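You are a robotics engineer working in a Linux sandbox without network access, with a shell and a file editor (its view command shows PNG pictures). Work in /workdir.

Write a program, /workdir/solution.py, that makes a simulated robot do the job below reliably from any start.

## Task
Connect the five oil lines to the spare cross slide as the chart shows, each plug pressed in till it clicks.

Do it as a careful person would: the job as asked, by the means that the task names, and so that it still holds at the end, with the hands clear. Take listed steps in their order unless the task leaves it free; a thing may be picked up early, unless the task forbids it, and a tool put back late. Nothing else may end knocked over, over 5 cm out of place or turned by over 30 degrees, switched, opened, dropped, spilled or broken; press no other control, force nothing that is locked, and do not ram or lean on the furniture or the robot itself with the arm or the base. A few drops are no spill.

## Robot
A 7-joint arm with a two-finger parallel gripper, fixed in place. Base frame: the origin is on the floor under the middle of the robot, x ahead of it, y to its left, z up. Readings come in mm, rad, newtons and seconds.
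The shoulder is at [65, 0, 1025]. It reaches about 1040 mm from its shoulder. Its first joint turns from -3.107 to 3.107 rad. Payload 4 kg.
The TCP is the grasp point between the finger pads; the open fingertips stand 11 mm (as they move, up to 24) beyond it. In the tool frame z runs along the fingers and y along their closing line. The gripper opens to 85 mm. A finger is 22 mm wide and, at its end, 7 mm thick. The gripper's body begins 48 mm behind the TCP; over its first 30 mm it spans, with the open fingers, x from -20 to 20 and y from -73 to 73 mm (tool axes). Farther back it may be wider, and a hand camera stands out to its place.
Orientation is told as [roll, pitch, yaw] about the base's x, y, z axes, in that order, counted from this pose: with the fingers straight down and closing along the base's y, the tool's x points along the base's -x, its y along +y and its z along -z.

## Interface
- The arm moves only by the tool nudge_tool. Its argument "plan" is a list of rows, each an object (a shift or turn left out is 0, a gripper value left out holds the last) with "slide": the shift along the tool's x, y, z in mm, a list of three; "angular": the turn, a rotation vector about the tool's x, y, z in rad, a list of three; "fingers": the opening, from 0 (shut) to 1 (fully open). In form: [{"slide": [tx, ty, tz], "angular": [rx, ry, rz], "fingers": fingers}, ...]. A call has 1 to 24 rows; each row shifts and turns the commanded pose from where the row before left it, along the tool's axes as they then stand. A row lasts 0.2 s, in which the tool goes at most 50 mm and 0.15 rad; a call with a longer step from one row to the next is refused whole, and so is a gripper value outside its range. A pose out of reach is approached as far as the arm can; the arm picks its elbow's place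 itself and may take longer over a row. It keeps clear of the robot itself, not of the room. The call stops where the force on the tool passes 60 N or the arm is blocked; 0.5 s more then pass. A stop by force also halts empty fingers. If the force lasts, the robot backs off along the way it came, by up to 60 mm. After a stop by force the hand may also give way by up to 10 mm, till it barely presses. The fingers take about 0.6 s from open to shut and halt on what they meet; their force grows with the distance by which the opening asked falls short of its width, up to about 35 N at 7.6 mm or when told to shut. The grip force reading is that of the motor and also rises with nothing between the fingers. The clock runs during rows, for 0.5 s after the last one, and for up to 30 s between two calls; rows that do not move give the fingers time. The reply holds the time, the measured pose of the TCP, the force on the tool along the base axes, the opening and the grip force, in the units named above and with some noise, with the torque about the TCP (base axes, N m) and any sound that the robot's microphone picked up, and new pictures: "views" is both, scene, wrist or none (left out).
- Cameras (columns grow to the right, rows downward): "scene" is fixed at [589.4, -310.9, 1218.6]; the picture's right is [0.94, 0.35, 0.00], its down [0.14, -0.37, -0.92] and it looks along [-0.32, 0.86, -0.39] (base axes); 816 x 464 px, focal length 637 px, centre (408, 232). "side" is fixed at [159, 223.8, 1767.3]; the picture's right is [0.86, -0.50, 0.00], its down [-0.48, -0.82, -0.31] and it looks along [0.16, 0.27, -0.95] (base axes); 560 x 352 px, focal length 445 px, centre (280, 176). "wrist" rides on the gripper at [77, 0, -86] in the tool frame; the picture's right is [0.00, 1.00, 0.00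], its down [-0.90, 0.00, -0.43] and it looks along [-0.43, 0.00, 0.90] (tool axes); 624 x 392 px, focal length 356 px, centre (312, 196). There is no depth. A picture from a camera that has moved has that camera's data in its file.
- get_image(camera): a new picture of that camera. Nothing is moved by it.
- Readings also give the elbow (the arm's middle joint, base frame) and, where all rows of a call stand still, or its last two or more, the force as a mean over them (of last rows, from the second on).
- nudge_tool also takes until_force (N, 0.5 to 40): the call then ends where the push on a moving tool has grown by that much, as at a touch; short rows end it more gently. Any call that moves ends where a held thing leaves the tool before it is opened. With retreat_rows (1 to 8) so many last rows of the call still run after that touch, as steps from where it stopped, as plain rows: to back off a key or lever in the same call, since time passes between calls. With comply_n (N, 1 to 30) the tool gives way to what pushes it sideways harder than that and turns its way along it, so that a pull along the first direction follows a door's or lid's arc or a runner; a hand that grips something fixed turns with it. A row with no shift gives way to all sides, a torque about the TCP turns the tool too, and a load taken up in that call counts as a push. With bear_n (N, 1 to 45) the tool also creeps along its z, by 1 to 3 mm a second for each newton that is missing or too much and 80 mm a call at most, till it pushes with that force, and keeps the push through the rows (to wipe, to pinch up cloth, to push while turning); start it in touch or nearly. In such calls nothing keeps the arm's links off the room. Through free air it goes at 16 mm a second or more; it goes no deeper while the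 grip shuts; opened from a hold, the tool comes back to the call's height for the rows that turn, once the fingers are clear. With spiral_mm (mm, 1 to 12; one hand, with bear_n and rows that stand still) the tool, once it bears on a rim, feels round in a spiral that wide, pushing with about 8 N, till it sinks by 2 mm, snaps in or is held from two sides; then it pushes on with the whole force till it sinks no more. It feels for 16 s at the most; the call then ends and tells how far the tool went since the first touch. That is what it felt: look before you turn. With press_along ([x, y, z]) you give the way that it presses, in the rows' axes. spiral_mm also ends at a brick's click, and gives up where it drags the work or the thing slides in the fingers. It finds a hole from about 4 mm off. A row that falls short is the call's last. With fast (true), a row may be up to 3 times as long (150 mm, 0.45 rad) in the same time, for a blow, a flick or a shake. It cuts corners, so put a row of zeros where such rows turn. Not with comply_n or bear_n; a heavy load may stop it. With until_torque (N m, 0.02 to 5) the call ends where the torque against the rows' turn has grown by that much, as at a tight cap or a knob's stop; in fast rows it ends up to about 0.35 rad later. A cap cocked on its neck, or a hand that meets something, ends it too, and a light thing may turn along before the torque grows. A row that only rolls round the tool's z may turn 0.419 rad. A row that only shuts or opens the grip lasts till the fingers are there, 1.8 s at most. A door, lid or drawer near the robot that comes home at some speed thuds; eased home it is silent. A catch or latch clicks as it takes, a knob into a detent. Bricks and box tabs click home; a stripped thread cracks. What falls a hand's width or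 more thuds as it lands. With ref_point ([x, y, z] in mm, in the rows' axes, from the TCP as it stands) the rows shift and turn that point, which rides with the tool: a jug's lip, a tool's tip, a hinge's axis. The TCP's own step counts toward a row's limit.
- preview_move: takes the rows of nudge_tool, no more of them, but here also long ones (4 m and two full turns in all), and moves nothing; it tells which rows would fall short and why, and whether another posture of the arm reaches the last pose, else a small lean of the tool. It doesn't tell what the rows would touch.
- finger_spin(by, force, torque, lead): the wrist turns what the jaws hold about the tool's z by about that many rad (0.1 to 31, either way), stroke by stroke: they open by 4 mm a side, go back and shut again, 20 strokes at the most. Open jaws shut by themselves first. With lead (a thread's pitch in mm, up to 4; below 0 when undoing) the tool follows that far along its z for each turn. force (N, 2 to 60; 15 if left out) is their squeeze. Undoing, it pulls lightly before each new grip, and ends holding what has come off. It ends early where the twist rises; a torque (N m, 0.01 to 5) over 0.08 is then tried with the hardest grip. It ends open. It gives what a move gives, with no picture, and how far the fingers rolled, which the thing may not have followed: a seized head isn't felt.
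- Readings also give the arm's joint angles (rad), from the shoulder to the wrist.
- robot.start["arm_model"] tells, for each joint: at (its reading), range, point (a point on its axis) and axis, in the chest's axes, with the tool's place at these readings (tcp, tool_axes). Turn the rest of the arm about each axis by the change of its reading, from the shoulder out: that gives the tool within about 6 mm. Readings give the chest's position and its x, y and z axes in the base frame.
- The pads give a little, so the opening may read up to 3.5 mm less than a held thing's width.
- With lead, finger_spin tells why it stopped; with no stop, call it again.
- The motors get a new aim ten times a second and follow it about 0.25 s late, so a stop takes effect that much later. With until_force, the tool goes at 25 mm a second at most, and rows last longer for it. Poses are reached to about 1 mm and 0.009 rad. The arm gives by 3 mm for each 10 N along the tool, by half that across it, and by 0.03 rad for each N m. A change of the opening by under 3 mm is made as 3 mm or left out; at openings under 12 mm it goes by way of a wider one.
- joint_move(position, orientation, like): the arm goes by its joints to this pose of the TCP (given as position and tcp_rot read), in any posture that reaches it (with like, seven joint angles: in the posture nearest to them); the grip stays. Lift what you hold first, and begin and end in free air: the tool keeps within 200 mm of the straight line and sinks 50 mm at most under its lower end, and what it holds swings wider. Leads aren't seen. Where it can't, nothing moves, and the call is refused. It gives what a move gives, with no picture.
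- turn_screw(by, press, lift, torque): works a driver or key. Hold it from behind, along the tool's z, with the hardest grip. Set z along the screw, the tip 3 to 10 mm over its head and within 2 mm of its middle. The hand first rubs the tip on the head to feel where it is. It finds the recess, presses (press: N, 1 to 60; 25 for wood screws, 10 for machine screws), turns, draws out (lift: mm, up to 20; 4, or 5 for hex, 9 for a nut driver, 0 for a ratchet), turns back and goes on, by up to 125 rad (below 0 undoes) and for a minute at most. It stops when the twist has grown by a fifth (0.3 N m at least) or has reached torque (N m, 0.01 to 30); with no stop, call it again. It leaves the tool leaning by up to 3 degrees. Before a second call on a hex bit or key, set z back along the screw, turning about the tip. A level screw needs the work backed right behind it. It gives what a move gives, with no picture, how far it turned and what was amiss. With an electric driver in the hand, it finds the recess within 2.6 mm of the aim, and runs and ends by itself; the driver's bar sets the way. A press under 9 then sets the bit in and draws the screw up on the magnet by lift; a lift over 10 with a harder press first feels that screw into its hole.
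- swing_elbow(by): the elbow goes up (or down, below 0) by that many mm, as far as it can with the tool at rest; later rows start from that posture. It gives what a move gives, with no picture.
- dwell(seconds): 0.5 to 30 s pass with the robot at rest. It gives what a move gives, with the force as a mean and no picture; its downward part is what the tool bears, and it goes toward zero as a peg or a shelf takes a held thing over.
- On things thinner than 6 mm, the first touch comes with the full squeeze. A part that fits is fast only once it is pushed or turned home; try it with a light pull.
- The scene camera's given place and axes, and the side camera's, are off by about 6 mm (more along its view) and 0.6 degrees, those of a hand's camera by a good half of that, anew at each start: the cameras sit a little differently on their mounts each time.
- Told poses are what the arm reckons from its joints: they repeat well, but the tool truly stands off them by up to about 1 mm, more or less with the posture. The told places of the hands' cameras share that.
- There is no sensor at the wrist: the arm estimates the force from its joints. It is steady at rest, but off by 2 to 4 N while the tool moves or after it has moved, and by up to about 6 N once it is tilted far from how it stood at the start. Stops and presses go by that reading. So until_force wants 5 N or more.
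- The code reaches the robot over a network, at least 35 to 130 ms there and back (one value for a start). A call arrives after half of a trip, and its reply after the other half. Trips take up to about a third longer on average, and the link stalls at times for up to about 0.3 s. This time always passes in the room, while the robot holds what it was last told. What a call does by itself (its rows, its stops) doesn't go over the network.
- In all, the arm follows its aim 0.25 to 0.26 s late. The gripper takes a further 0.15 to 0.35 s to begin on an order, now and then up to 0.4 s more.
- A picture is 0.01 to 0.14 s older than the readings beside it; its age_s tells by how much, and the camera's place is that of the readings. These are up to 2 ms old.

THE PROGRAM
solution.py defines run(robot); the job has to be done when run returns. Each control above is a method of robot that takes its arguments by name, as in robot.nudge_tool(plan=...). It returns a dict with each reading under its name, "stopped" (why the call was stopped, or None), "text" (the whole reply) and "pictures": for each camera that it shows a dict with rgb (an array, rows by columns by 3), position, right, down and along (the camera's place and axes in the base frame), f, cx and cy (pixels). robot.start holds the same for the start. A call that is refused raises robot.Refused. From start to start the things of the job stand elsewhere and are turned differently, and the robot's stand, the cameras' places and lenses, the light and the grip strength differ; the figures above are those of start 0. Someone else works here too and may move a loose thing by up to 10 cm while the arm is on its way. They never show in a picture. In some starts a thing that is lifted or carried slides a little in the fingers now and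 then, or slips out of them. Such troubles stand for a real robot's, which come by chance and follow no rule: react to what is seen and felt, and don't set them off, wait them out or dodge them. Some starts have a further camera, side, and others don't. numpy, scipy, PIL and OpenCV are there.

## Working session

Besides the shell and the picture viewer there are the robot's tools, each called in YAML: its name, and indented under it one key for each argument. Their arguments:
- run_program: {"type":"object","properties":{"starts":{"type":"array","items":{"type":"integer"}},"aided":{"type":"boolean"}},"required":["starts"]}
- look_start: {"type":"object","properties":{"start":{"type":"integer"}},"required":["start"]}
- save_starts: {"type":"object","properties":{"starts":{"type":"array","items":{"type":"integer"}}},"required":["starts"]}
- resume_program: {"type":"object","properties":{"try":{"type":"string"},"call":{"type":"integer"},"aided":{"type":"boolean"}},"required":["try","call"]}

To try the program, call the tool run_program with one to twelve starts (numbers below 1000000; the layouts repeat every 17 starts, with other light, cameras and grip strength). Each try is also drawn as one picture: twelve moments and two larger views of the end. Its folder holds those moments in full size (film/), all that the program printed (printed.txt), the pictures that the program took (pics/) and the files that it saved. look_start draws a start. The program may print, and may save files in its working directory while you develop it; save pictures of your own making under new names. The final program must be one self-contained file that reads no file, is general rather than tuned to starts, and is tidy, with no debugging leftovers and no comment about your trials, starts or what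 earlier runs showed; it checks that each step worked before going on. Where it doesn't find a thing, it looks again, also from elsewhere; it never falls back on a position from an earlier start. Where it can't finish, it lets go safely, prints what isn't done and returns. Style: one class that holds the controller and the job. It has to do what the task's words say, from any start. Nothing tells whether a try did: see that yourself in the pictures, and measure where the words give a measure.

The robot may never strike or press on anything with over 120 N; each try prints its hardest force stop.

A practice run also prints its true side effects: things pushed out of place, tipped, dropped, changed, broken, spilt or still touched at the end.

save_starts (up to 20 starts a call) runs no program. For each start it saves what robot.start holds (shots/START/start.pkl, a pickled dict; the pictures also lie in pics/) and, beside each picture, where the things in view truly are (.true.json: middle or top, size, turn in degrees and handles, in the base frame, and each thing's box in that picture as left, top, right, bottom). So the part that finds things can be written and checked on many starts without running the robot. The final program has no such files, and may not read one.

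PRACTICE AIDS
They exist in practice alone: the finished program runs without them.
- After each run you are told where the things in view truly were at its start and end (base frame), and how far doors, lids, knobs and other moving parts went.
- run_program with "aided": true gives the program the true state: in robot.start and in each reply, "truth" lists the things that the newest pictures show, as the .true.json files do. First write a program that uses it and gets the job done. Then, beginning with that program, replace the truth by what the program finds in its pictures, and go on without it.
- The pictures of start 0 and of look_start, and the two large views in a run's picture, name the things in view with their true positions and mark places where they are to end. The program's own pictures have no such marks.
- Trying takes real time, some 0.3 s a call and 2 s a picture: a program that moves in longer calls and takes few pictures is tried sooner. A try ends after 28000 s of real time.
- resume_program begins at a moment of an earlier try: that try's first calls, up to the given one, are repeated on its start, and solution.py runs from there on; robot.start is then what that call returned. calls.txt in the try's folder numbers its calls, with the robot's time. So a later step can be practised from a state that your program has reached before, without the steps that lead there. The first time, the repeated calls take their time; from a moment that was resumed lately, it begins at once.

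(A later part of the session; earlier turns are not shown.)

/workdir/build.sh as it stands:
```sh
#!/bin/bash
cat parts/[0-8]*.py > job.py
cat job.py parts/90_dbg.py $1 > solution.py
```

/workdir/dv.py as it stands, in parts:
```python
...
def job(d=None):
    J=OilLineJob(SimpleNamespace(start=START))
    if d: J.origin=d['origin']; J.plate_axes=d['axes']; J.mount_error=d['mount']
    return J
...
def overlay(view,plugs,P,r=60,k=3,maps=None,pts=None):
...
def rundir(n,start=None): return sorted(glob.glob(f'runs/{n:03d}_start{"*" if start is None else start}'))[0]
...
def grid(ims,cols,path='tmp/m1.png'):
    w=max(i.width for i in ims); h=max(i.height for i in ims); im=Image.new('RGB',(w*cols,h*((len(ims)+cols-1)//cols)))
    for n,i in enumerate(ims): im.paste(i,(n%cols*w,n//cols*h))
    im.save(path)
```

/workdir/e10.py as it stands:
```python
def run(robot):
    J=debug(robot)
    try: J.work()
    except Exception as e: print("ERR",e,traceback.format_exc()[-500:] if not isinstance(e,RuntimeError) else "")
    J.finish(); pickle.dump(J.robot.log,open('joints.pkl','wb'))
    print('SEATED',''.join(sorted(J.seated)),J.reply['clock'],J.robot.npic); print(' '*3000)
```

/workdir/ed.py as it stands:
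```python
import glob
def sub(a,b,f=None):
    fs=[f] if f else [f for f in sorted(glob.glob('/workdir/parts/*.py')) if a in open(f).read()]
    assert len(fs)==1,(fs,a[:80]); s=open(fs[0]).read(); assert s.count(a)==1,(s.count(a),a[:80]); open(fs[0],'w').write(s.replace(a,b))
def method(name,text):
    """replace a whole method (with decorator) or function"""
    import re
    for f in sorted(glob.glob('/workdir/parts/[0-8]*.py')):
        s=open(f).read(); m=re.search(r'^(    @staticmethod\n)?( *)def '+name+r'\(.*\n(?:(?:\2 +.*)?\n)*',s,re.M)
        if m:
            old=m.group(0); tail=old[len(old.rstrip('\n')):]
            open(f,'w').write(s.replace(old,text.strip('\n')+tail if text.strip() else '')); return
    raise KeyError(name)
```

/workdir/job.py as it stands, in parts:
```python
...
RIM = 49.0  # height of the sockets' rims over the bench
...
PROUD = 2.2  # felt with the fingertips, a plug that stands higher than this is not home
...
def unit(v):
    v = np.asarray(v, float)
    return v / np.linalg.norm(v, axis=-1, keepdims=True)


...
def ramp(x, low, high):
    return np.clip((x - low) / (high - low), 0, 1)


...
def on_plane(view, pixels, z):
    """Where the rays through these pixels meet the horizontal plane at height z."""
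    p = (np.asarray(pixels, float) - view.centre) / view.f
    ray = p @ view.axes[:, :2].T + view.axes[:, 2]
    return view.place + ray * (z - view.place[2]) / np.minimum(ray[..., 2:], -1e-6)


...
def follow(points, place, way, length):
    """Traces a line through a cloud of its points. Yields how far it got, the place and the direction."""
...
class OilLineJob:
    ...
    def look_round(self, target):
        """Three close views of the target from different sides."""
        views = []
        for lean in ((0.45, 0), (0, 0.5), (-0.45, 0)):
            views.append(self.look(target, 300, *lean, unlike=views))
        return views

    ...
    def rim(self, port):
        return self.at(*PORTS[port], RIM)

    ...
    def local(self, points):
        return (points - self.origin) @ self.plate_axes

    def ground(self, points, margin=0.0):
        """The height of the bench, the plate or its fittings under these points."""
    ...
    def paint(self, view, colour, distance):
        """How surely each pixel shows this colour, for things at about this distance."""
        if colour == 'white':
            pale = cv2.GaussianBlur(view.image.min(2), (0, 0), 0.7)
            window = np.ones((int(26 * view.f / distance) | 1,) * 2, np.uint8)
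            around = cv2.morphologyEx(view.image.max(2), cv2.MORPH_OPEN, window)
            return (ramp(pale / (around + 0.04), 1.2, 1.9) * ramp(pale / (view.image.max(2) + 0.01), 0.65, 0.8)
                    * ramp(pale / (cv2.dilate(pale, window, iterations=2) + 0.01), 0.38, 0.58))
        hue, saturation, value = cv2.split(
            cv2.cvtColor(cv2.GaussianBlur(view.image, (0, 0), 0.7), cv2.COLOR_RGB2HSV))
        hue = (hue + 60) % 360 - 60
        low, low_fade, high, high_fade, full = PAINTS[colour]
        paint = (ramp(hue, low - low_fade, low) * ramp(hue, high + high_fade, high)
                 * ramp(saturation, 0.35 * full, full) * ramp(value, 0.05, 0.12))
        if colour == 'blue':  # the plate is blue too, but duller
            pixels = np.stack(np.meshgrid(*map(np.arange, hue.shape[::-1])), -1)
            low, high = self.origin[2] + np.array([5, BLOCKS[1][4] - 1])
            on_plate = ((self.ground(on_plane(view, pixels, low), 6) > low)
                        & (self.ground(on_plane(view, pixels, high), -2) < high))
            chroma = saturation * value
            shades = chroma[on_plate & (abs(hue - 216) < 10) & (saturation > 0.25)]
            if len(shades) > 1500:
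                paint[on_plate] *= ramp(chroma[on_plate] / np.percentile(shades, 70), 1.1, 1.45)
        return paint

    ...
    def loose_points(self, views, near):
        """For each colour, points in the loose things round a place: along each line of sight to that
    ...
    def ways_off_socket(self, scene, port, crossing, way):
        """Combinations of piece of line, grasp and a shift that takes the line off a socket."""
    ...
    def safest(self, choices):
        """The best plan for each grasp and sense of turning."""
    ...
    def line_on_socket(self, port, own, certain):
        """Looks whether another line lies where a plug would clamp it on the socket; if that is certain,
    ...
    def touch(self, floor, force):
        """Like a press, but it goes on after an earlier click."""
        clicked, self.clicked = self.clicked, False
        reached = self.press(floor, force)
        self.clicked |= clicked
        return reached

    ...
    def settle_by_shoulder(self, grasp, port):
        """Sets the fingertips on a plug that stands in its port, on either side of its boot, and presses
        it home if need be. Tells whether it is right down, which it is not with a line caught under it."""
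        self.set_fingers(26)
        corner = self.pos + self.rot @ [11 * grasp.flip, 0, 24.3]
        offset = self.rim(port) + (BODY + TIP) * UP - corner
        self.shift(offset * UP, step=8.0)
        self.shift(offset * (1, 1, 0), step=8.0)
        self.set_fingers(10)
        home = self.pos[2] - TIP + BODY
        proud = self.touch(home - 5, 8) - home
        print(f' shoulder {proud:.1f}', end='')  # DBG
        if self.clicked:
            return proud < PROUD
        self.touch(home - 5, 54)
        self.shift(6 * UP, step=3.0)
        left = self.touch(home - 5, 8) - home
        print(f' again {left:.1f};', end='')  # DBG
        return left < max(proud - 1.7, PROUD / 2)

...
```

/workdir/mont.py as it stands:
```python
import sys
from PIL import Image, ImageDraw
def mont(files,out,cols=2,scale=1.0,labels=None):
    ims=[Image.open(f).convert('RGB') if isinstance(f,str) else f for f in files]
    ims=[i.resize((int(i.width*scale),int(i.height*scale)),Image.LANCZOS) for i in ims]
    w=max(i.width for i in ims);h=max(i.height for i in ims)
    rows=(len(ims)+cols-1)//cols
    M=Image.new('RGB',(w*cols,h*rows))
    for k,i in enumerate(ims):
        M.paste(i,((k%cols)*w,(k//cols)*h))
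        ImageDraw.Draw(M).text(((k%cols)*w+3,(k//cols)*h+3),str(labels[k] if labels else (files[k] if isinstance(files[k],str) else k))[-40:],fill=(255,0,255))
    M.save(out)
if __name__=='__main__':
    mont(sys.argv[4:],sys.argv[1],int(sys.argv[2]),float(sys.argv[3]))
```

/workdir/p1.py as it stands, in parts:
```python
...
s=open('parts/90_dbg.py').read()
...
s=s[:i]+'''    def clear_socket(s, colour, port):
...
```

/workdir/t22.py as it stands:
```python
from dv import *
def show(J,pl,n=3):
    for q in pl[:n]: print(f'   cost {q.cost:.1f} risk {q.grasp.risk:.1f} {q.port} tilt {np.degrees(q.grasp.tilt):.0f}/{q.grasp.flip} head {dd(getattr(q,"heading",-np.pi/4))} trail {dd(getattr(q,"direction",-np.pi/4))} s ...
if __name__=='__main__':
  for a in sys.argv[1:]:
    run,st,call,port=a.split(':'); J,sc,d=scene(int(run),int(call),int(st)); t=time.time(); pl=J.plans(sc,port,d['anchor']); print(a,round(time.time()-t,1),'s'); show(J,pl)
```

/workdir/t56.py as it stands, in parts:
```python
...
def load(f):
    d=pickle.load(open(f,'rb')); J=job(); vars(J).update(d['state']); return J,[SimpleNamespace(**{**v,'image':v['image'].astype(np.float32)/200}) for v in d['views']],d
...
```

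View /workdir/tmp/m2.png

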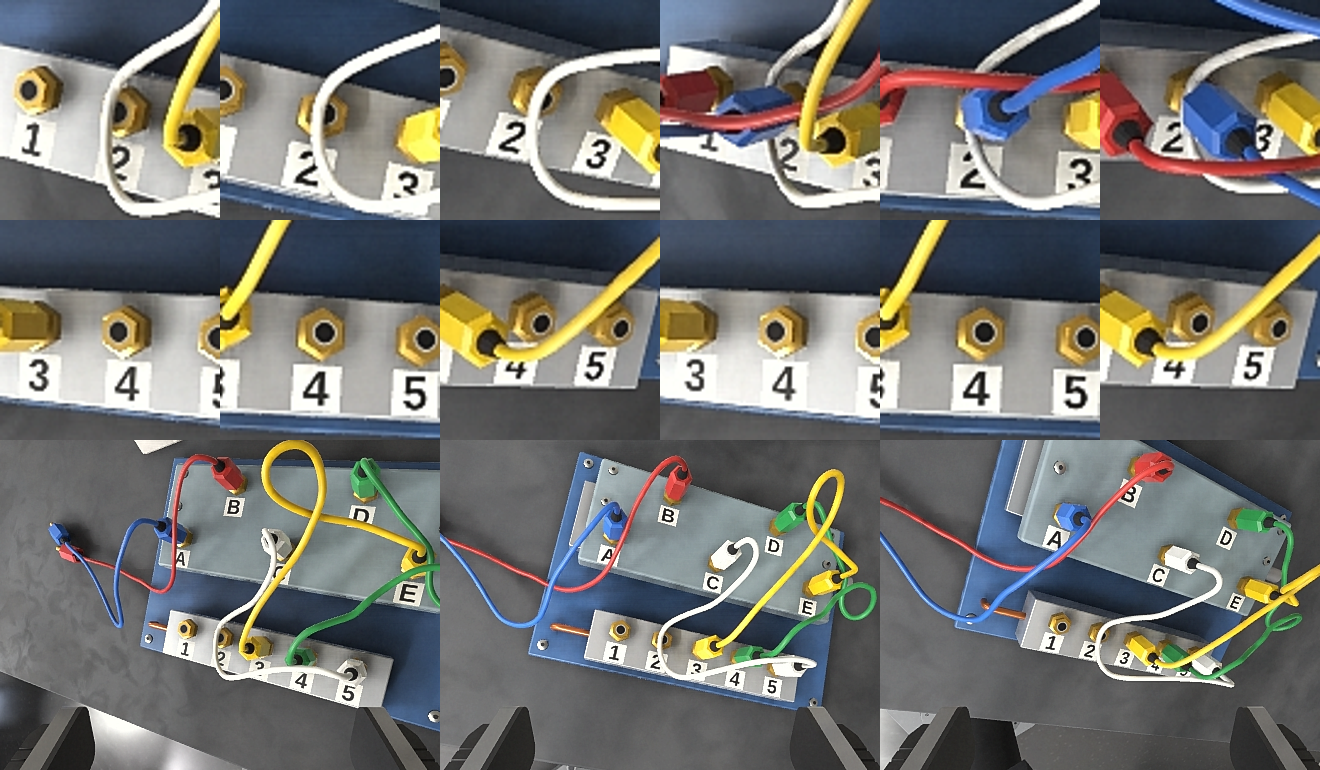

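```bash
cd /workdir && cat > tmp/e.py <<'E'
from ed import *
sub('''        if colour == 'white':
            pale = cv2.GaussianBlur(view.image.min(2), (0, 0), 0.7)
            window = np.ones((int(26 * view.f / distance) | 1,) * 2, np.uint8)
            around = cv2.morphologyEx(view.image.max(2), cv2.MORPH_OPEN, window)
            return (ramp(pale / (around + 0.04), 1.2, 1.9) * ramp(pale / (view.image.max(2) + 0.01), 0.65, 0.8)
                    * ramp(pale / (cv2.dilate(pale, window, iterations=2) + 0.01), 0.38, 0.58))
''','''        pixels = np.stack(np.meshgrid(*map(np.arange, view.image.shape[1::-1])), -1)
        if colour == 'white':  # told by its contrast, or by hiding a socket's brass
            pale = cv2.GaussianBlur(view.image.min(2), (0, 0), 0.7)
            window = np.ones((int(26 * view.f / distance) | 1,) * 2, np.uint8)
            around = cv2.morphologyEx(view.image.max(2), cv2.MORPH_OPEN, window)
            nuts = self.origin[2] + RIM - 4
            on_socket = self.ground(on_plane(view, pixels, nuts), -1) > nuts
            return (np.maximum(ramp(pale / (around + 0.04), 1.2, 1.9), on_socket)
                    * ramp(pale / (view.image.max(2) + 0.01), 0.65, 0.8)
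                    * ramp(pale / (cv2.dilate(pale, window, iterations=2) + 0.01), 0.38, 0.58))
''')
sub('''            pixels = np.stack(np.meshgrid(*map(np.arange, hue.shape[::-1])), -1)
''','')
sub("return left < max(proud - 1.7, PROUD / 2)","return left < np.clip(proud - 1.7, PROUD / 2, PROUD)")
sub('''        self.touch(home - 5, 54)
''','''        self.touch(home - 5, 54)
        self.touch(home - 5, 20)
''')
E
python tmp/e.py && ./build.sh e10.py && cat > t60.py <<'E'
from dv import *
from multiprocessing import Pool
import dv
def one(f):
    d=pickle.load(open(f,'rb')); J=job(); vars(J).update(d['state']); port=d['port']
    views=[SimpleNamespace(**{**v,'image':v['image'].astype(np.float32)/200}) for v in d['views']]
    dv.COLOURS=('white',); rim=J.rim(port); o=J.loose_points(views,rim)['white']-rim
    r=np.hypot(*o.T[:2]); k=(r<9)&(o[:,2]<16)
    return f[5:-4],port,int((k&(o[:,2]>-4)).sum()),int((k&(o[:,2]>0)).sum()),int((k&(o[:,2]>1.5)).sum()),int(((r<16)&(o[:,2]<28)&(o[:,2]>0)).sum())
if __name__=='__main__':
    fs=sorted(glob.glob('runs/03[1-4]_*/sock_*.pkl')); R=Pool(2).map(one,fs); pickle.dump(R,open('tmp/white.pkl','wb'))
    print(len(R),[np.percentile([r[i] for r in R],[50,90,97]) for i in (2,3,4,5)])
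    for r in sorted(R,key=lambda r:-r[3])[:24]: print(*r)
E
time python t60.py
```

```text
532 [array([ 0.,  5., 10.]), array([0., 5., 9.]), array([0.  , 5.  , 8.07]), array([ 6.  , 43.9 , 70.21])]
032_start111/sock_699 2 69 69 68 139
034_start127/sock_1150 2 47 47 45 101
033_start100/sock_786 2 19 19 18 92
034_start129/sock_307 5 14 14 14 34
032_start111/sock_762 1 15 13 12 90
032_start117/sock_289 4 13 13 13 64
033_start111/sock_1315 1 14 13 13 90
031_start86/sock_514 2 12 12 12 66
033_start111/sock_1072 2 15 12 11 73
031_start92/sock_568 2 15 11 9 100
032_start111/sock_282 4 11 11 11 31
034_start135/sock_327 4 11 11 11 95
033_start100/sock_360 5 10 10 7 53
034_start121/sock_900 1 10 10 9 29
034_start124/sock_336 5 10 10 9 42
032_start111/sock_597 2 10 9 9 53
033_start108/sock_826 2 11 9 8 56
033_start111/sock_1025 2 11 9 7 38
034_start121/sock_827 2 9 9 9 38
032_start117/sock_611 2 8 8 8 60
033_start105/sock_1173 1 8 8 8 41
033_start111/sock_1102 2 8 8 8 44
033_start111/sock_1204 2 8 8 8 38
033_start111/sock_414 5 8 8 8 46
real	1m44.805s
user	3m17.642s
sys	0m5.694s
```

```bash
cd /workdir && cat > tmp/e.py <<'E'
from ed import *
method('line_on_socket','''    def line_on_socket(self, port, own, certain):
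        """Looks whether another line lies where a plug would clamp it on the socket; if that is certain,
        takes the nearest. Returns a scene, the place and the line's direction there, or None.
        White is hard to tell from the pale blocks, so it counts only right over the socket's brass."""
        colours = [colour for colour, ports in self.lines.items() if colour != own and self.seated & set(ports)]
        if not colours:
            return None
        rim = self.rim(port)
        loose = self.loose_points(self.look_round(rim), rim)
        points = np.concatenate([loose[colour][:0 if colour == 'white' else None] for colour in colours])
        self.strands = points[points[:, 2] > rim[2] + 4]
        crossings = []
        for colour in colours:
            radius, low, high, least = ((9, 0, 16, 25 - 10 * certain) if colour == 'white' else
                                        (16 + 10 * certain, -8, 28 + 15 * certain, 25))
            offsets = loose[colour] - rim
            near = offsets[(np.hypot(*offsets.T[:2]) < radius) & (low < offsets[:, 2]) & (offsets[:, 2] < high)]
            if len(near) > least:
                way = np.linalg.svd((near - near.mean(0)) * (1, 1, 0.5), full_matrices=False)[2][0] * (1, 1, 2)
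                crossing = near.mean(0) - way * (near.mean(0)[:2] @ way[:2]) / max(way[:2] @ way[:2], 0.3)
                print('   line near socket', colour, len(near), (crossing @ self.plate_axes).round(1))  # DBG
                gap = np.hypot(*crossing[:2]) - 7.5 - 2.5 * ramp(crossing[2], 0, 4)
                if certain or gap < 0:
                    crossings.append((gap, SimpleNamespace(colour=colour, loose=loose), rim + crossing, unit(way)))
        return min(crossings, key=lambda entry: entry[0])[1:] if crossings else None
''')
E
python tmp/e.py && ./build.sh e10.py && cat > t61.py <<'E'
from dv import *
from t22 import show
ims=[]
for a in sys.argv[1:]:
    run,st,call=a.split(':')[:3]; d=pickle.load(open(f'{rundir(int(run),int(st))}/sock_{call}.pkl','rb')); J=job(); vars(J).update(d['state']); port=d['port']
    views=[SimpleNamespace(**{**v,'image':v['image'].astype(np.float32)/200}) for v in d['views']]; J.look_round=lambda t:views
    f=J.line_on_socket(port,d['colour'],a.count(':')>2); print(a,port,f and (f[0].colour,J.local(f[1]).round(),(f[2]@J.plate_axes).round(1)))
    if f:
        pl=J.safest(J.ways_off_socket(f[0],port,*f[1:])); show(J,pl)
        ims+=[overlay(v,[],J.rim(port),70,1.5,pts=[f[1]]+[s[1] for k in (1,-1) for s in follow(f[0].loose[f[0].colour],f[1],k*f[2],60)]) for v in views]
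if ims: grid(ims,6)
E
python t61.py 32:111:699 34:127:1150 33:111:377 33:111:396 | cut -c1-170
```

```text
   line near socket white 69 [-0.7  0.1  7.9]
32:111:699 2 ('white', array([-37.,   0.,  57.]), array([-0.1, -1. , -0. ]))
   cost 4.1 risk 0.6 None tilt 65/1 head 0 trail 0 spin 0 top 86 0 False [-31.  14.  57.] [-65.  17.  57.]
   cost 4.1 risk 0.6 None tilt 65/-1 head 0 trail 0 spin 0 top 86 0 False [-31.  14.  57.] [-65.  17.  57.]
   cost 4.9 risk 0.9 None tilt 45/1 head 0 trail 0 spin 0 top 97 0 False [-5. 40. 85.] [-53.  44.  77.]
   line near socket white 47 [-4.   0.5  5.8]
34:127:1150 2 ('white', array([-40.,   1.,  55.]), array([-0.1, -0.9,  0.3]))
   cost 6.2 risk 2.7 None tilt 65/1 head 0 trail 0 spin 0 top 87 0 False [-11.  31.  67.] [-55.  36.  59.]
   cost 6.2 risk 2.7 None tilt 65/-1 head 0 trail 0 spin 0 top 87 0 False [-11.  31.  67.] [-55.  36.  59.]
   cost 6.2 risk 1.1 None tilt 125/1 head 0 trail 0 spin 0 top 102 0 False [-2. 40. 75.] [47. 34. 67.]
   line near socket green 81 [-2.2  3.7  4.8]
33:111:377 5 ('green', array([70.,  4., 54.]), array([-0.8, -0.5, -0.2]))
   cost 3.0 risk 0.8 None tilt 125/1 head 0 trail 0 spin 0 top 89 0 False [91. 25. 62.] [111.  -9.  54.]
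   cost 3.0 risk 0.8 None tilt 125/-1 head 0 trail 0 spin 0 top 89 0 False [91. 25. 62.] [111.  -9.  54.]
   cost 3.4 risk 1.2 None tilt 45/1 head 0 trail 0 spin 0 top 80 0 False [91. 25. 62.] [111.  -9.  54.]
   line near socket green 93 [ 0.2 -0.3  4.3]
33:111:396 5 ('green', array([72., -0., 53.]), array([-0.9, -0.4, -0.3]))
   cost 2.8 risk 0.9 None tilt 125/-1 head 0 trail 0 spin 0 top 89 0 False [95. 19. 62.] [115. -24.  54.]
   cost 2.8 risk 0.9 None tilt 125/1 head 0 trail 0 spin 0 top 89 0 False [95. 19. 62.] [115. -24.  54.]
   cost 3.4 risk 1.9 None tilt 125/-1 head 0 trail 0 spin 0 top 86 0 False [86.  7. 57.] [103. -32.  49.]
```

```bash
cd /workdir && cat build.sh && wc -l parts/* && cat parts/95_run.txt && cat e10.py && cat parts/00_head.py
```

```text
#!/bin/bash
cat parts/[0-8]*.py > job.py
cat job.py parts/90_dbg.py $1 > solution.py
  209 parts/00_head.py
  188 parts/10_arm.py
  157 parts/20_cam.py
  145 parts/30_plug.py
   59 parts/35_chart.py
  404 parts/40_plan.py
  373 parts/50_act.py
   57 parts/90_dbg.py
    9 parts/95_run.txt
 1601 total


def run(robot):
    job = OilLineJob(robot)
    try:
        job.work()
    except (RuntimeError, ValueError, robot.Refused) as error:
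        print('Stopped:', error)
    job.finish()
def run(robot):
    J=debug(robot)
    try: J.work()
    except Exception as e: print("ERR",e,traceback.format_exc()[-500:] if not isinstance(e,RuntimeError) else "")
    J.finish(); pickle.dump(J.robot.log,open('joints.pkl','wb'))
    print('SEATED',''.join(sorted(J.seated)),J.reply['clock'],J.robot.npic); print(' '*3000)
"""Connects five oil lines between a manifold and a cross slide. Units: mm, rad, N."""
from collections import Counter
from itertools import product
from types import SimpleNamespace

import cv2
import numpy as np
from scipy.optimize import least_squares
from scipy.spatial import cKDTree
from scipy.spatial.transform import Rotation

COLOURS = ('red', 'blue', 'yellow', 'green', 'white')
LINE_LENGTH = 290.0
# In this order no plug has to go in between two others, and the hand has a free side at each port.
PORT_ORDER = 'E3D45CBA21'
ROUNDS, ATTEMPTS = 2, 10  # over all ports, and per port in a round
DETOUR = 4.0  # what it costs, in units of risk, to lay a plug down elsewhere first

# Plate frame: origin on the bench under port 3, u from port 1 to port 5, v toward the slide.
PORTS = {'1': (-72, 0), '2': (-36, 0), '3': (0, 0), '4': (36, 0), '5': (72, 0),
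         'A': (-95, 80), 'B': (-52, 130), 'C': (0, 80), 'D': (52, 130), 'E': (95, 80)}
RIM = 49.0  # height of the sockets' rims over the bench
BENCH_GUESS = 740.0
# Plate, manifold, slide, slide base, knob and feed pipe: u from, u to, v from, v to, height.
BLOCKS = [(-145, 145, -34, 166, 10), (-96, 96, -28, 14, 38), (-118, 118, 53, 148, 38),
          (-135, 135, 70, 130, 22), (118, 143, 93, 107, 37), (-132, -96, -11, -3, 26)]

# The chart's sheet leans back. Its diagram's ports count from the foot's middle, right and up.
SHEET_WIDTH, SHEET_HEIGHT, SHEET_LEAN = 420.0, 305.0, np.radians(30)
DIAGRAM = {port: (0.9 * u - 84, 1.115 * v + 68) for port, (u, v) in PORTS.items()}

# A plug along its axis, from the middle of its body: stem tip, body ends, boot end.
TIP, BODY, BOOT = 27.0, 14.0, 22.0
BODY_RADIUS, LYING_HEIGHT = 8.8, 8.0
HOVER = TIP + 12  # a carried plug arrives with its middle this high over the rim
HANGING = 335.0  # a level plug held this high lifts the other plug clear
PROUD = 2.2  # felt with the fingertips, a plug that stands higher than this is not home
LANDING = 300.0  # a line's other plug is set down this far from the first port
# Places at which to tap for a bore, along the hand's plane and across it, likeliest first.
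TAPS = np.array(sorted(((2 * i + j % 2, 1.7 * j) for i in range(-3, 4) for j in range(-2, 3)),
                       key=lambda tap: tap[0] ** 2 + 2 * tap[1] ** 2)[:19])
# Hue from and to (each fading over the given degrees), and the saturation of full colour.
PAINTS = {'red': (-12, 8, 14, 8, 0.55), 'yellow': (44, 5, 62, 10, 0.65), 'green': (115, 15, 150, 15, 0.45),
          'blue': (216, 3, 232, 10, 0.6), 'brass': (33, 8, 52, 10, 0.42)}

UP = np.array([0.0, 0.0, 1.0])
TOOL_DOWN = np.diag([-1.0, 1.0, -1.0])
CAMERA_PLACE = np.array([77.0, 0.0, -86.0])
CAMERA_AXES = np.array([[0, -0.902, -0.4318], [1, 0, 0], [0, -0.4318, 0.902]])
UPPER_ARM, FOREARM, WRIST_TO_TCP = 421.0, 314.4, 309.5
MAST_AZIMUTH = 1.5  # beyond it the upper arm comes near the robot's mast


def unit(v):
    v = np.asarray(v, float)
    return v / np.linalg.norm(v, axis=-1, keepdims=True)


def dot(a, b):
    return np.sum(a * b, axis=-1)


def wrap(angle):
    return (angle + np.pi) % (2 * np.pi) - np.pi


def level(azimuth):
    """The horizontal unit vector with this azimuth."""
    return np.stack([np.cos(azimuth), np.sin(azimuth), np.zeros_like(azimuth, float)], -1)


def azimuth_of(v):
    return np.arctan2(v[..., 1], v[..., 0])


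def turn(vector):
    return Rotation.from_rotvec(vector).as_matrix()


def attitude_of(rot):
    """A tool rotation as its lean from straight down (about x and y) and its spin about the vertical."""
    lean = unit(np.cross(-UP, rot[:, 2]) + (1e-9, 0, 0)) * np.arccos(np.clip(-rot[2, 2], -1, 1))
    return lean + UP * azimuth_of((turn(-lean) @ rot @ TOOL_DOWN)[:, 0])


def rotation_of(attitude):
    return turn(attitude * (1, 1, 0)) @ turn(attitude * UP) @ TOOL_DOWN


def ramp(x, low, high):
    return np.clip((x - low) / (high - low), 0, 1)


def project(view, points):
    """Pixel places (pixel centres at whole numbers) of points in the base frame."""
    p = (points - view.place) @ view.axes
    return view.f * p[..., :2] / np.maximum(p[..., 2:], 1.0) + view.centre


def on_plane(view, pixels, z):
    """Where the rays through these pixels meet the horizontal plane at height z."""
    p = (np.asarray(pixels, float) - view.centre) / view.f
    ray = p @ view.axes[:, :2].T + view.axes[:, 2]
    return view.place + ray * (z - view.place[2]) / np.minimum(ray[..., 2:], -1e-6)


def sample(image, pixels):
    """The image's values at pixel places of any shape; zero outside the picture."""
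    count = pixels.size // 2
    flat = np.resize(pixels.astype(np.float32), (count // 1024 + 1, 1024, 2))
    values = cv2.remap(image, flat, None, cv2.INTER_LINEAR).reshape(-1, *image.shape[2:])
    return values[:count].reshape(pixels.shape[:-1] + image.shape[2:])


def follow(points, place, way, length):
    """Traces a line through a cloud of its points. Yields how far it got, the place and the direction."""
    distance = 0
    while distance < length:
        offsets = points - place
        gaps = np.linalg.norm(offsets, axis=1)
        for step, cone in ((8, 0.8), (9, 0.3), (16, 0.7), (24, 0.8), (32, 0.85)):
            near = offsets[(abs(gaps - step) < 3) & (offsets @ way > cone * gaps)]
            if len(near) > 5:
                break
        else:
            return
        crowd = cKDTree(near).query_ball_point(near, 5)
        move = near[max(crowd, key=len)].mean(0)
        distance, place, way = distance + np.linalg.norm(move), place + move, unit(0.4 * way + unit(move))
        yield distance, place, way


def plug_template():
    """Probes round a plug's outline. Each row: place along and across the axis, outward step in
    the picture, bulge of the end face, weight on the plug's colour and weight on brass."""
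    rows = []

    def edge(places, gap, weights):
        for (along, across, normal, bulge), side in product(places, (-1, 1)):
            step = gap * side * np.array(normal)
            rows.append([along, across + step[0], step[1], bulge,
                         *(-side * np.array(weights) / len(places))])

    sides = [(a, s * BODY_RADIUS, (s, 0), 0) for a in np.linspace(-11, 11, 6) for s in (-1, 1)]
    ends = [(e * (BODY - 0.5), b, (0, e), e * np.sqrt(BODY_RADIUS ** 2 - b * b) * 0.9)
            for e in (-1, 1) for b in (-6, -5, 5, 6)]
    stem = [(a, s * 3, (s, 0), 0) for a in (19, 21, 24) for s in (-1, 1)]
    for gap in (1.3, 3.0):
        edge(sides, gap, (0.16, 0))
        edge(ends, gap, (0.08, 0))
        edge([(TIP, b, (0, 1), 2.5) for b in (-1, 1)], gap, (0, 0.04))
    edge(stem, 1.5, (0, 0.16))
    rows += [[a, b, 0, 0, 0.12 / 6, 0] for a in (-7, 0, 7) for b in (-3, 3)]
    rows += [[a, 0, 0, 0, 0, 0.05] for a in (18, 20.5)]
    rows += [[-BOOT + 2.5, 0, 0, 0, -0.08, -0.12], [-BOOT - 2.5, 0, 0, 0, 0.06, 0]]
    return np.array(rows, np.float32)


TEMPLATE = plug_template()
ROUGH = np.array([[-8, 0, 0, 0, 0.25, 0], [8, 0, 0, 0, 0.25, 0], [0, 14, 0, 0, -0.2, 0], [0, -14, 0, 0, -0.2, 0],
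                  [19, 0, 0, 0, 0, 0.3], [24, 0, 0, 0, 0, 0.2], [22, 8, 0, 0, 0, -0.15],
                  [22, -8, 0, 0, 0, -0.15], [-19, 0, 0, 0, -0.15, -0.15]], np.float32)


def hand_boxes(opening):
    """The hand as boxes in the tool frame, mirrored in y: lower and upper corners. The first is the
    space between the pads, the next two are the fingers, and the others include a margin."""
    w = opening / 2
    return np.array([
        [(-11, -w, -14), (11, w, 24.3)], [(-11, w, -14), (11, w + 7, 24.3)], [(-8, w, -17), (8, w + 14.5, 17.5)],
        [(-18, w, -42), (18, w + 35, -15)], [(-23, -9, -108), (23, 71, -36)], [(-55, -9, -125), (-24, 19, -82)],
        [(30, -9, -121), (103, 17, -81)], [(-42, -9, -160), (42, 42, -100)], [(-48, -9, -166), (82, 49, -139)],
        [(-50, -9, -350), (50, 50, -160)]], np.float32)


def box_distances(boxes, pos, rot, points, ignored=0):
    """For each tool pose and hand box, the distance of the nearest point but the ignored few."""
    result = np.full((len(pos), len(boxes)), 99.0)
    for i in range(len(pos)):
        p = ((points - pos[i]) @ rot[i]).astype(np.float32)
        p[:, 1] = abs(p[:, 1])
        p = p[(abs(p[:, 0] - 25) < 95) & (p[:, 1] < 85) & (p[:, 2] < 40), None]
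        if len(p) > ignored:
            out = np.maximum(boxes[:, 0] - p, p - boxes[:, 1])
            distances = np.linalg.norm(np.maximum(out, 0), axis=-1) + np.minimum(out.max(-1), 0)
            result[i] = np.partition(distances, ignored, 0)[ignored]
    return result


def make_grasp(tilt, flip, depth=6.5):
    """The tool's axes in a plug's frame (stem, left, up), and the plug's stem and centre in the tool's.
    The fingers stand at the tilt to the stem, with the camera on the stem's side or (flip -1) the
    line's, and their tips reach by depth past the plug's axis."""
    sin, cos = np.sin(tilt), abs(np.cos(tilt))
    x, z = np.array([sin, 0, cos]), np.array([cos, 0, -sin])
    contact = (min(depth * sin / cos, (22 - depth * cos) / sin) - depth * cos / sin) / 2
    corner = np.array([-max(contact, 22 * sin - 12.5), 0, -depth])
    axes = np.column_stack([flip * x, [0, -flip, 0], z])
    centre = (24.3 * z - 11 * x - corner) @ axes
    axes[:2] *= np.sign(np.cos(tilt))
    return SimpleNamespace(tilt=tilt, flip=flip, axes=axes, stem=axes[0], centre=centre)


def tool_poses(grasp, centres, angles):
    """The tool's poses that put a grasped plug at these centres, with rows of heading, dip and roll."""
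    rot = Rotation.from_euler('ZYX', angles).as_matrix() @ grasp.axes
    return centres - rot @ grasp.centre, rot
```

```bash
cd /workdir && cat parts/10_arm.py parts/20_cam.py
```

```text
class OilLineJob:
    """The arm's controller, the picture analysis and the job itself."""

    def __init__(self, robot):
        self.robot = robot
        self.clicked = False
        self.note(robot.start)
        model = robot.start['arm_model']
        self.shoulder = robot.start['chest position'] + np.array(
            [*model['point'][0][:2], model['point'][1][2]])
        self.limits = np.array(model['range'])
        self.random = np.random.default_rng(0)
        self.mount_error = np.zeros(6)
        self.origin = np.array([0.0, 0.0, BENCH_GUESS])
        self.plate_axes = np.eye(3)
        self.chart_stand = None
        self.lines = None
        self.seated = set()
        self.expected = {}
        self.clutter = {}
        self.strands = np.zeros((0, 3))
        self.tried = Counter()  # how the attempts at the present port have ended
        self.spots = []  # where things have been laid aside in those attempts

    # ------------------------------------------------------------------ arm

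    def note(self, reply):
        """Keeps a reply's readings and tells whether its call ran to the end."""
        self.reply = reply
        self.pos = np.array(reply['position'], float)
        self.rot = Rotation.from_euler('xyz', reply['tcp_rot']).as_matrix() @ TOOL_DOWN
        self.joints = np.array(reply['joint angles'], float)
        self.force = np.array(reply['contact_force'], float)
        self.clicked |= 'snap' in str(reply.get('heard')) or 'click' in str(reply.get('heard'))
        return not reply['stopped'] and not any(key.startswith('out of reach') for key in reply)

    def rows_through(self, poses, step, angle):
        """Rows that lead from the present pose through these (position, rotation) pairs."""
        rows, pos, rot = [], self.pos, self.rot
        for goal, goal_rot in poses:
            spin = Rotation.from_matrix(rot.T @ goal_rot).as_rotvec()
            count = int(max(np.linalg.norm(goal - pos) / step, np.linalg.norm(spin) / angle)) + 1
            for i in range(count):
                slide = (goal - pos) @ rot @ turn(spin * i / count) / count
                rows.append({'slide': slide.tolist(), 'angular': (spin / count).tolist()})
            pos, rot = goal, goal_rot
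        return rows

    def send(self, rows, **options):
        return self.note(self.robot.nudge_tool(plan=rows, **options))

    def move(self, *poses, step=40.0, angle=0.14, opening=None, **options):
        """Goes through the poses; on a long way, it keeps the elbow from drifting toward the mast."""
        rows = self.rows_through(poses, step, angle)
        if opening is not None:
            rows[0]['fingers'] = opening / 85
        while rows:
            if len(rows) > 2 and self.joints[0] > MAST_AZIMUTH and self.joints[2] > 0.2:
                self.note(self.robot.swing_elbow(by=200))
            count = 8 if self.joints[0] > MAST_AZIMUTH - 0.5 else 16
            if not self.send(rows[:count], **options):
                return False
            rows = rows[count:]
        return True

    def shift(self, offset, step=20.0, **options):
        return self.move((self.pos + offset, self.rot), step=step, **options)

    def set_fingers(self, opening):
        if abs(self.reply['opening'] - opening) > 1:
            self.send([{'fingers': opening / 85}])

    def in_reach(self, *poses):
        try:
            preview = self.robot.preview_move(plan=self.rows_through(poses, 4000.0, 7.0))
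        except self.robot.Refused:
            return False
        return 'every row is in reach' in preview['text']

    def glide(self, pos, rot, steady=False, **options):
        """Goes straight to a pose if the whole way is in reach and clear; tells whether it did.
        To be steady, the arm has to be in its best posture already and the wrist has to stay bent."""
        share = np.linspace(0, 1, 13)[:, None]
        way = (self.pos + share * (pos - self.pos),
               self.rot @ turn(share * Rotation.from_matrix(self.rot.T @ rot).as_rotvec()))
        joints, margin = self.best_posture(*way)
        if steady and (abs(joints - self.joints).max() > 0.6 or self.drift(*way).max() > 0.5):
            return False
        way = way[0][1:], way[1][1:]
        return (margin > 0.08 and self.hazard(*way, 85).max() < 0.5
                and self.in_reach(*zip(*way)) and self.move((pos, rot), **options))

    def posture(self, pos, rot):
        """Joint angles, elbow up and wrist pitched forward, for tool poses of any batch shape."""
        tool_x, tool_z = rot[..., 0], rot[..., 2]
        wrist = pos - WRIST_TO_TCP * tool_z - self.shoulder
        azimuth, span = azimuth_of(wrist), np.linalg.norm(wrist, axis=-1)
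        elbow = np.arccos(np.clip((span ** 2 - UPPER_ARM ** 2 - FOREARM ** 2)
                                  / (2 * UPPER_ARM * FOREARM), -1, 1))
        lean = np.arccos(wrist[..., 2] / span) - np.arctan2(
            FOREARM * np.sin(elbow), UPPER_ARM + FOREARM * np.cos(elbow))
        forearm = (level(azimuth) * np.sin(lean + elbow)[..., None]
                   + UP * np.cos(lean + elbow)[..., None])
        side = level(azimuth + np.pi / 2)
        hinge = unit(np.cross(forearm, tool_z) + 1e-6 * side)
        roll = -np.arctan2(dot(np.cross(side, hinge), forearm), dot(side, hinge))
        pitch = np.arccos(np.clip(dot(forearm, tool_z), -1, 1))
        rest_x = np.cross(tool_z, hinge)
        spin = -np.arctan2(dot(np.cross(rest_x, tool_x), tool_z), dot(rest_x, tool_x))
        return np.stack([azimuth, lean, 0 * lean, elbow, roll, pitch, spin], -1)

    def strain(self, pos, rot):
        """For each tool pose, 0 if the arm takes it with ease, up to 10 if it cannot."""
        joints = self.posture(pos, rot)
        room = np.min([joints[:, 3] - 0.33, *(self.limits[[1, 3, 5], 1] - joints[:, [1, 3, 5]]).T], 0)
        return 10 * ramp(room, 0.2, 0.05) ** 2

    def drift(self, pos, rot):
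        """For each tool pose, from 0 to 1, the risk that a straight wrist drags the elbow to the mast."""
        joints = self.posture(pos, rot)
        return ramp(joints[:, 5], 0.45, 0.2) * ramp(joints[:, 0], 0.2, 0.8)

    def best_posture(self, pos, rot):
        """Start joints for a path of poses, and the margin that it keeps from the joints' limits."""
        path = self.posture(pos, rot)
        best = None
        for flip in (0, 1):
            joints = path.copy()
            joints[:, 5] *= 1 - 2 * flip
            joints[:, [4, 6]] = np.unwrap(wrap(path[:, [4, 6]] + np.pi * flip), axis=0)
            margin = np.minimum(joints - self.limits[:, 0], self.limits[:, 1] - joints).min(0)
            rank = margin.min() + 0.05 * margin[[4, 6]].min()
            if best is None or rank > best[0]:
                best = rank, joints[0], margin.min()
        return best[1:]

    def outward(self, point, spin, lean=0.8):
        """The attitude in which the hand leans away from the shoulder at this point, to reach far."""
        return lean * level(azimuth_of(point - self.shoulder) - np.pi / 2) + spin * UP

    def overhead(self, pos, rot):
        """A pose in reach, over or near this one, from which the hand can swing over all on the bench."""
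        attitude = attitude_of(rot)
        for share in (0, 0.3, 0.6, 1):
            rot = rotation_of(attitude + share * (self.outward(pos, attitude[2]) - attitude))
            wrist = pos - WRIST_TO_TCP * rot[:, 2] - self.shoulder
            wrist[2] = max(wrist[2], self.origin[2] + 270 + WRIST_TO_TCP - self.shoulder[2])
            wrist[:2] *= min(1, np.sqrt(700 ** 2 - min(wrist[2], 650) ** 2) / np.hypot(*wrist[:2]))
            high = self.shoulder + wrist + WRIST_TO_TCP * rot[:, 2]
            if self.strain(high[None], rot[None])[0] == 0:
                break
        return high, rot

    def rise(self):
        high, rot = self.overhead(self.pos, self.rot)
        if high[2] - self.pos[2] > 15:
            self.move((high, rot), step=35.0)

    def swing_to(self, pos, rot, joints):
        """Goes by the joints to a pose high over the bench; tells whether it got there."""
        angles = Rotation.from_matrix(rot @ TOOL_DOWN).as_euler('xyz')
        try:
            return self.note(self.robot.joint_move(
                position=pos.tolist(), orientation=angles.tolist(), like=joints.tolist()))
        except self.robot.Refused:
            return False

    def go_home(self):
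        """Brings the hand upright in front of the robot, away from its mast."""
        self.rise()
        if self.joints[0] > MAST_AZIMUTH:
            back = turn(-0.5 * UP)
            self.glide(self.shoulder + back @ (self.pos - self.shoulder), back @ self.rot)
        azimuth = min(azimuth_of(self.pos - self.shoulder), 1.1)
        home = self.shoulder + 430 * level(azimuth) + 60 * UP
        upright = turn(UP * (azimuth + np.pi)) @ TOOL_DOWN
        return self.swing_to(home, upright, self.posture(home, upright)) or self.glide(home, upright)

    def travel(self, pos, rot, joints=None):
        """Takes the empty hand to a pose from above, in a posture near the given joints."""
        over = self.overhead(pos, rot)
        if joints is None:
            joints = self.best_posture(over[0][None], over[1][None])[0]
        self.rise()
        arrived = self.swing_to(*over, joints) or (
            self.go_home() and (self.swing_to(*over, joints) or self.glide(*over)))
        return arrived and self.move((pos, rot), step=35.0)

    # -------------------------------------------------------------- cameras

    def view_of(self, picture):
        """A picture with its colour cast taken out, and the geometry of its camera."""
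        image = picture['rgb'].astype(np.float32) / 255
        pixels = image[::3, ::3].reshape(-1, 3)
        high, low = pixels.max(1), pixels.min(1)
        grey = pixels[(high > 0.12) & (high < 0.92) & (high - low < 0.3 * high)]
        if len(grey) > 100:
            image /= np.median(grey / grey.mean(1, keepdims=True), 0)
        axes = np.column_stack([picture[key] for key in ('right', 'down', 'along')])
        return SimpleNamespace(image=image, place=np.array(picture['position'], float), axes=axes,
                               f=picture['f'], centre=np.array([picture['cx'], picture['cy']]) - 0.5)

    @staticmethod
    def remounted(view, error):
        """The view as seen from where the hand camera really sits."""
        return SimpleNamespace(**{**vars(view), 'place': view.place + view.axes @ error[:3],
                                  'axes': view.axes @ turn(error[3:])})

    def snapshot(self):
        picture = self.robot.get_image(camera='wrist')['pictures']['wrist']
        return self.remounted(self.view_of(picture), self.mount_error)

    def look(self, target, distance, left=0.0, outward=0.0, spin=0.0, unlike=()):
        """A view of the target from above. The line of sight leans to the left and outward by these
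        slopes, or by the nearest ones that the arm can take and that are unlike the given views'."""
        azimuth = azimuth_of(target - self.shoulder)
        change = np.mgrid[-0.6:0.61:0.1, -0.6:0.81:0.1].reshape(2, -1).T
        slopes = change + (left, outward)
        along = unit(slopes @ level(azimuth + np.array([np.pi / 2, 0])) - UP)
        down = unit(np.cross(along, level(azimuth + spin - np.pi / 2)))
        rot = np.stack([np.cross(down, along), down, along], -1) @ CAMERA_AXES.T
        pos = target - distance * along - rot @ CAMERA_PLACE
        pos -= along * (np.maximum(self.origin[2] + 40 + 185 * bool(self.seated) - pos[:, 2], 0) / -along[:, 2])[:, None]
        joints = self.posture(pos, rot)
        strain = (np.maximum(joints[:, 0] - MAST_AZIMUTH, 0) * 4 + 3 * (abs(joints[:, 3] - 1.35) > 1)
                  + self.hazard(pos, rot, 85) + self.drift(pos, rot))
        for view in unlike:
            strain += 2 * ramp(np.linalg.norm(along - view.axes[:, 2], axis=1), 0.5, 0.1)
        best = np.argmin(strain + np.linalg.norm(change, axis=1))
        if not self.glide(pos[best], rot[best], steady=True, opening=85):
            self.travel(pos[best], rot[best])
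            self.set_fingers(85)
        return self.snapshot()

    def look_round(self, target):
        """Three close views of the target from different sides."""
        views = []
        for lean in ((0.45, 0), (0, 0.5), (-0.45, 0)):
            views.append(self.look(target, 300, *lean, unlike=views))
        return views

    def climb(self, score, start, spread):
        """Maximises a score over rows of parameters by a narrowing random search."""
        best, scatter = start, spread * np.eye(len(start))
        for _ in range(16):
            tries = best + self.random.normal(size=(160, len(start))) @ scatter
            steps = tries[np.argsort(-score(tries))[:20]] - best
            scatter = np.linalg.cholesky(steps.T @ steps / 20 + 0.01 * np.eye(len(start))).T
            best = best + steps.mean(0)
        return best, score(best[None])[0]

    # ---------------------------------------------------------------- plate

    def at(self, u, v, height=0.0):
        return self.origin + self.plate_axes @ [u, v, height]

    def rim(self, port):
        return self.at(*PORTS[port], RIM)

    def match_ports(self, view):
        """Fits the pattern of the ten sockets to a view's brass spots: (score, port 3, heading)."""
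        hsv = cv2.cvtColor(cv2.GaussianBlur(view.image, (0, 0), 0.8), cv2.COLOR_RGB2HSV)
        brass = (abs(hsv[..., 0] - 40) < 15) & (hsv[..., 1] > 0.35) & (hsv[..., 2] > 0.15)
        _, _, stats, centres = cv2.connectedComponentsWithStats(brass.astype(np.uint8))
        spots = on_plane(view, centres[1:], self.origin[2] + RIM - 4)
        scale = (spots - view.place) @ view.axes[:, 2] / view.f
        size = stats[1:, 2:4].max(1) * scale
        spots = spots[(size > 7) & (size < 36) & (stats[1:, 4] * scale ** 2 > 40)
                      & (np.hypot(*spots.T[:2]) < 1200)][:60]
        spots = spots[:, 0] + 1j * spots[:, 1]
        pattern = np.array([complex(*place) for place in PORTS.values()])
        best = 0.0, None, None
        for a, b in zip(*np.nonzero(np.triu(abs(pattern[:, None] - pattern) > 70))):
            factors = (spots - spots[:, None]) / (pattern[b] - pattern[a])
            for i, j in np.argwhere(abs(abs(factors) - 1) < 0.12):
                placed = spots[i] + factors[i, j] * (pattern - pattern[a])
                score = np.clip(1 - (abs(placed[:, None] - spots).min(1) / 12) ** 2, 0, 1).sum()
                if score > best[0]:
                    best = score, placed[2], np.angle(factors[i, j])
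        return best

    def place_plate(self, views):
        """Takes the plate's place from the view that shows its sockets best, if any does."""
        score, port, heading = max(map(self.match_ports, views), key=lambda match: match[0])
        if score > 5.5:
            self.origin[:2] = port.real, port.imag
            self.plate_axes = turn(UP * heading)
        return score > 5.5

    @staticmethod
    def bore_pixel(view, guess):
        """The pixel at the middle of the socket's bore near this point, or None."""
        steps = np.arange(-14, 14.01, 0.25)
        x, y = np.meshgrid(steps, steps)
        points = guess + np.stack([x, y, 0 * x], -1)
        patch = sample(view.image, project(view, points))
        brass = np.clip(patch[..., :2].mean(-1) - patch[..., 2], 0, None)
        brass = np.clip(brass / max(np.percentile(brass, 85), 0.05), 0, 1)
        radius = np.hypot(x, y)[28:-28, 28:-28]
        ring, hole = (radius > 5) & (radius < 7), radius < 3.6
        fit = cv2.filter2D(brass, -1, ring / ring.sum() - hole / hole.sum())[28:-28, 28:-28]
        if fit.max() < 0.45:
            return None
        weight = np.clip(fit - 0.8 * fit.max(), 0, None)
        return project(view, np.average(points[28:-28, 28:-28], (0, 1), weight))

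    def adjust(self, views):
        """Solves for the plate's pose and the hand camera's mounting from the sockets' bores."""
        pattern = np.array([(*place, RIM - 0.8) for place in PORTS.values()])
        seen = [(i, port, self.bore_pixel(self.remounted(view, self.mount_error), self.at(*port)))
                for i, view in enumerate(views) for port in pattern]
        seen = [entry for entry in seen if entry[2] is not None]
        if len(seen) < 5 * len(views):
            return False

        def misfit(x):
            arm_errors = x[10:].reshape(-1, 3)
            cameras = [self.remounted(view, x[4:10]) for view in views]
            pixels = [project(cameras[i], x[:3] + turn(UP * x[3]) @ port + arm_errors[i]) - pixel
                      for i, port, pixel in seen]
            return np.concatenate([np.ravel(pixels) / 0.2, x[4:7] / 3, x[7:10] / 0.007, x[10:] / 0.5])

        start = np.r_[self.origin, azimuth_of(self.plate_axes[:, 0]), self.mount_error, np.zeros(3 * len(views))]
        fit = least_squares(misfit, start, loss='soft_l1', x_scale='jac')
        if np.median(abs(fit.fun)) > 3:
            return False
        self.origin, self.plate_axes, self.mount_error = fit.x[:3], turn(UP * fit.x[3]), fit.x[4:10]
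        return True

    def find_plate(self):
        """Finds the sockets, coarsely in any view and then exactly with the hand camera."""
        found = self.place_plate(map(self.view_of, self.robot.start['pictures'].values()))
        for azimuth in np.radians([45, 0, 90, -45, 135, -90]):
            spot = self.at(0, 60) if found else np.array([0, 0, BENCH_GUESS]) + 550 * level(azimuth)
            self.mount_error = np.zeros(6)
            view = self.look(spot, 400)
            found = self.place_plate([view])
            if found and self.adjust([view]):
                views = [self.look(self.at(0, 55, RIM), 250, *lean) for lean in (
                    (0.5, 0.1, 0), (0.1, 0, 0.9), (0, 0.45, 0), (-0.1, 0, -0.9), (-0.5, 0.1, 0))]
                views = [self.remounted(view, -self.mount_error) for view in views] + [view]
                if self.adjust(views) and self.adjust(views):
                    return
        raise RuntimeError('the plate with the sockets was not found')
```

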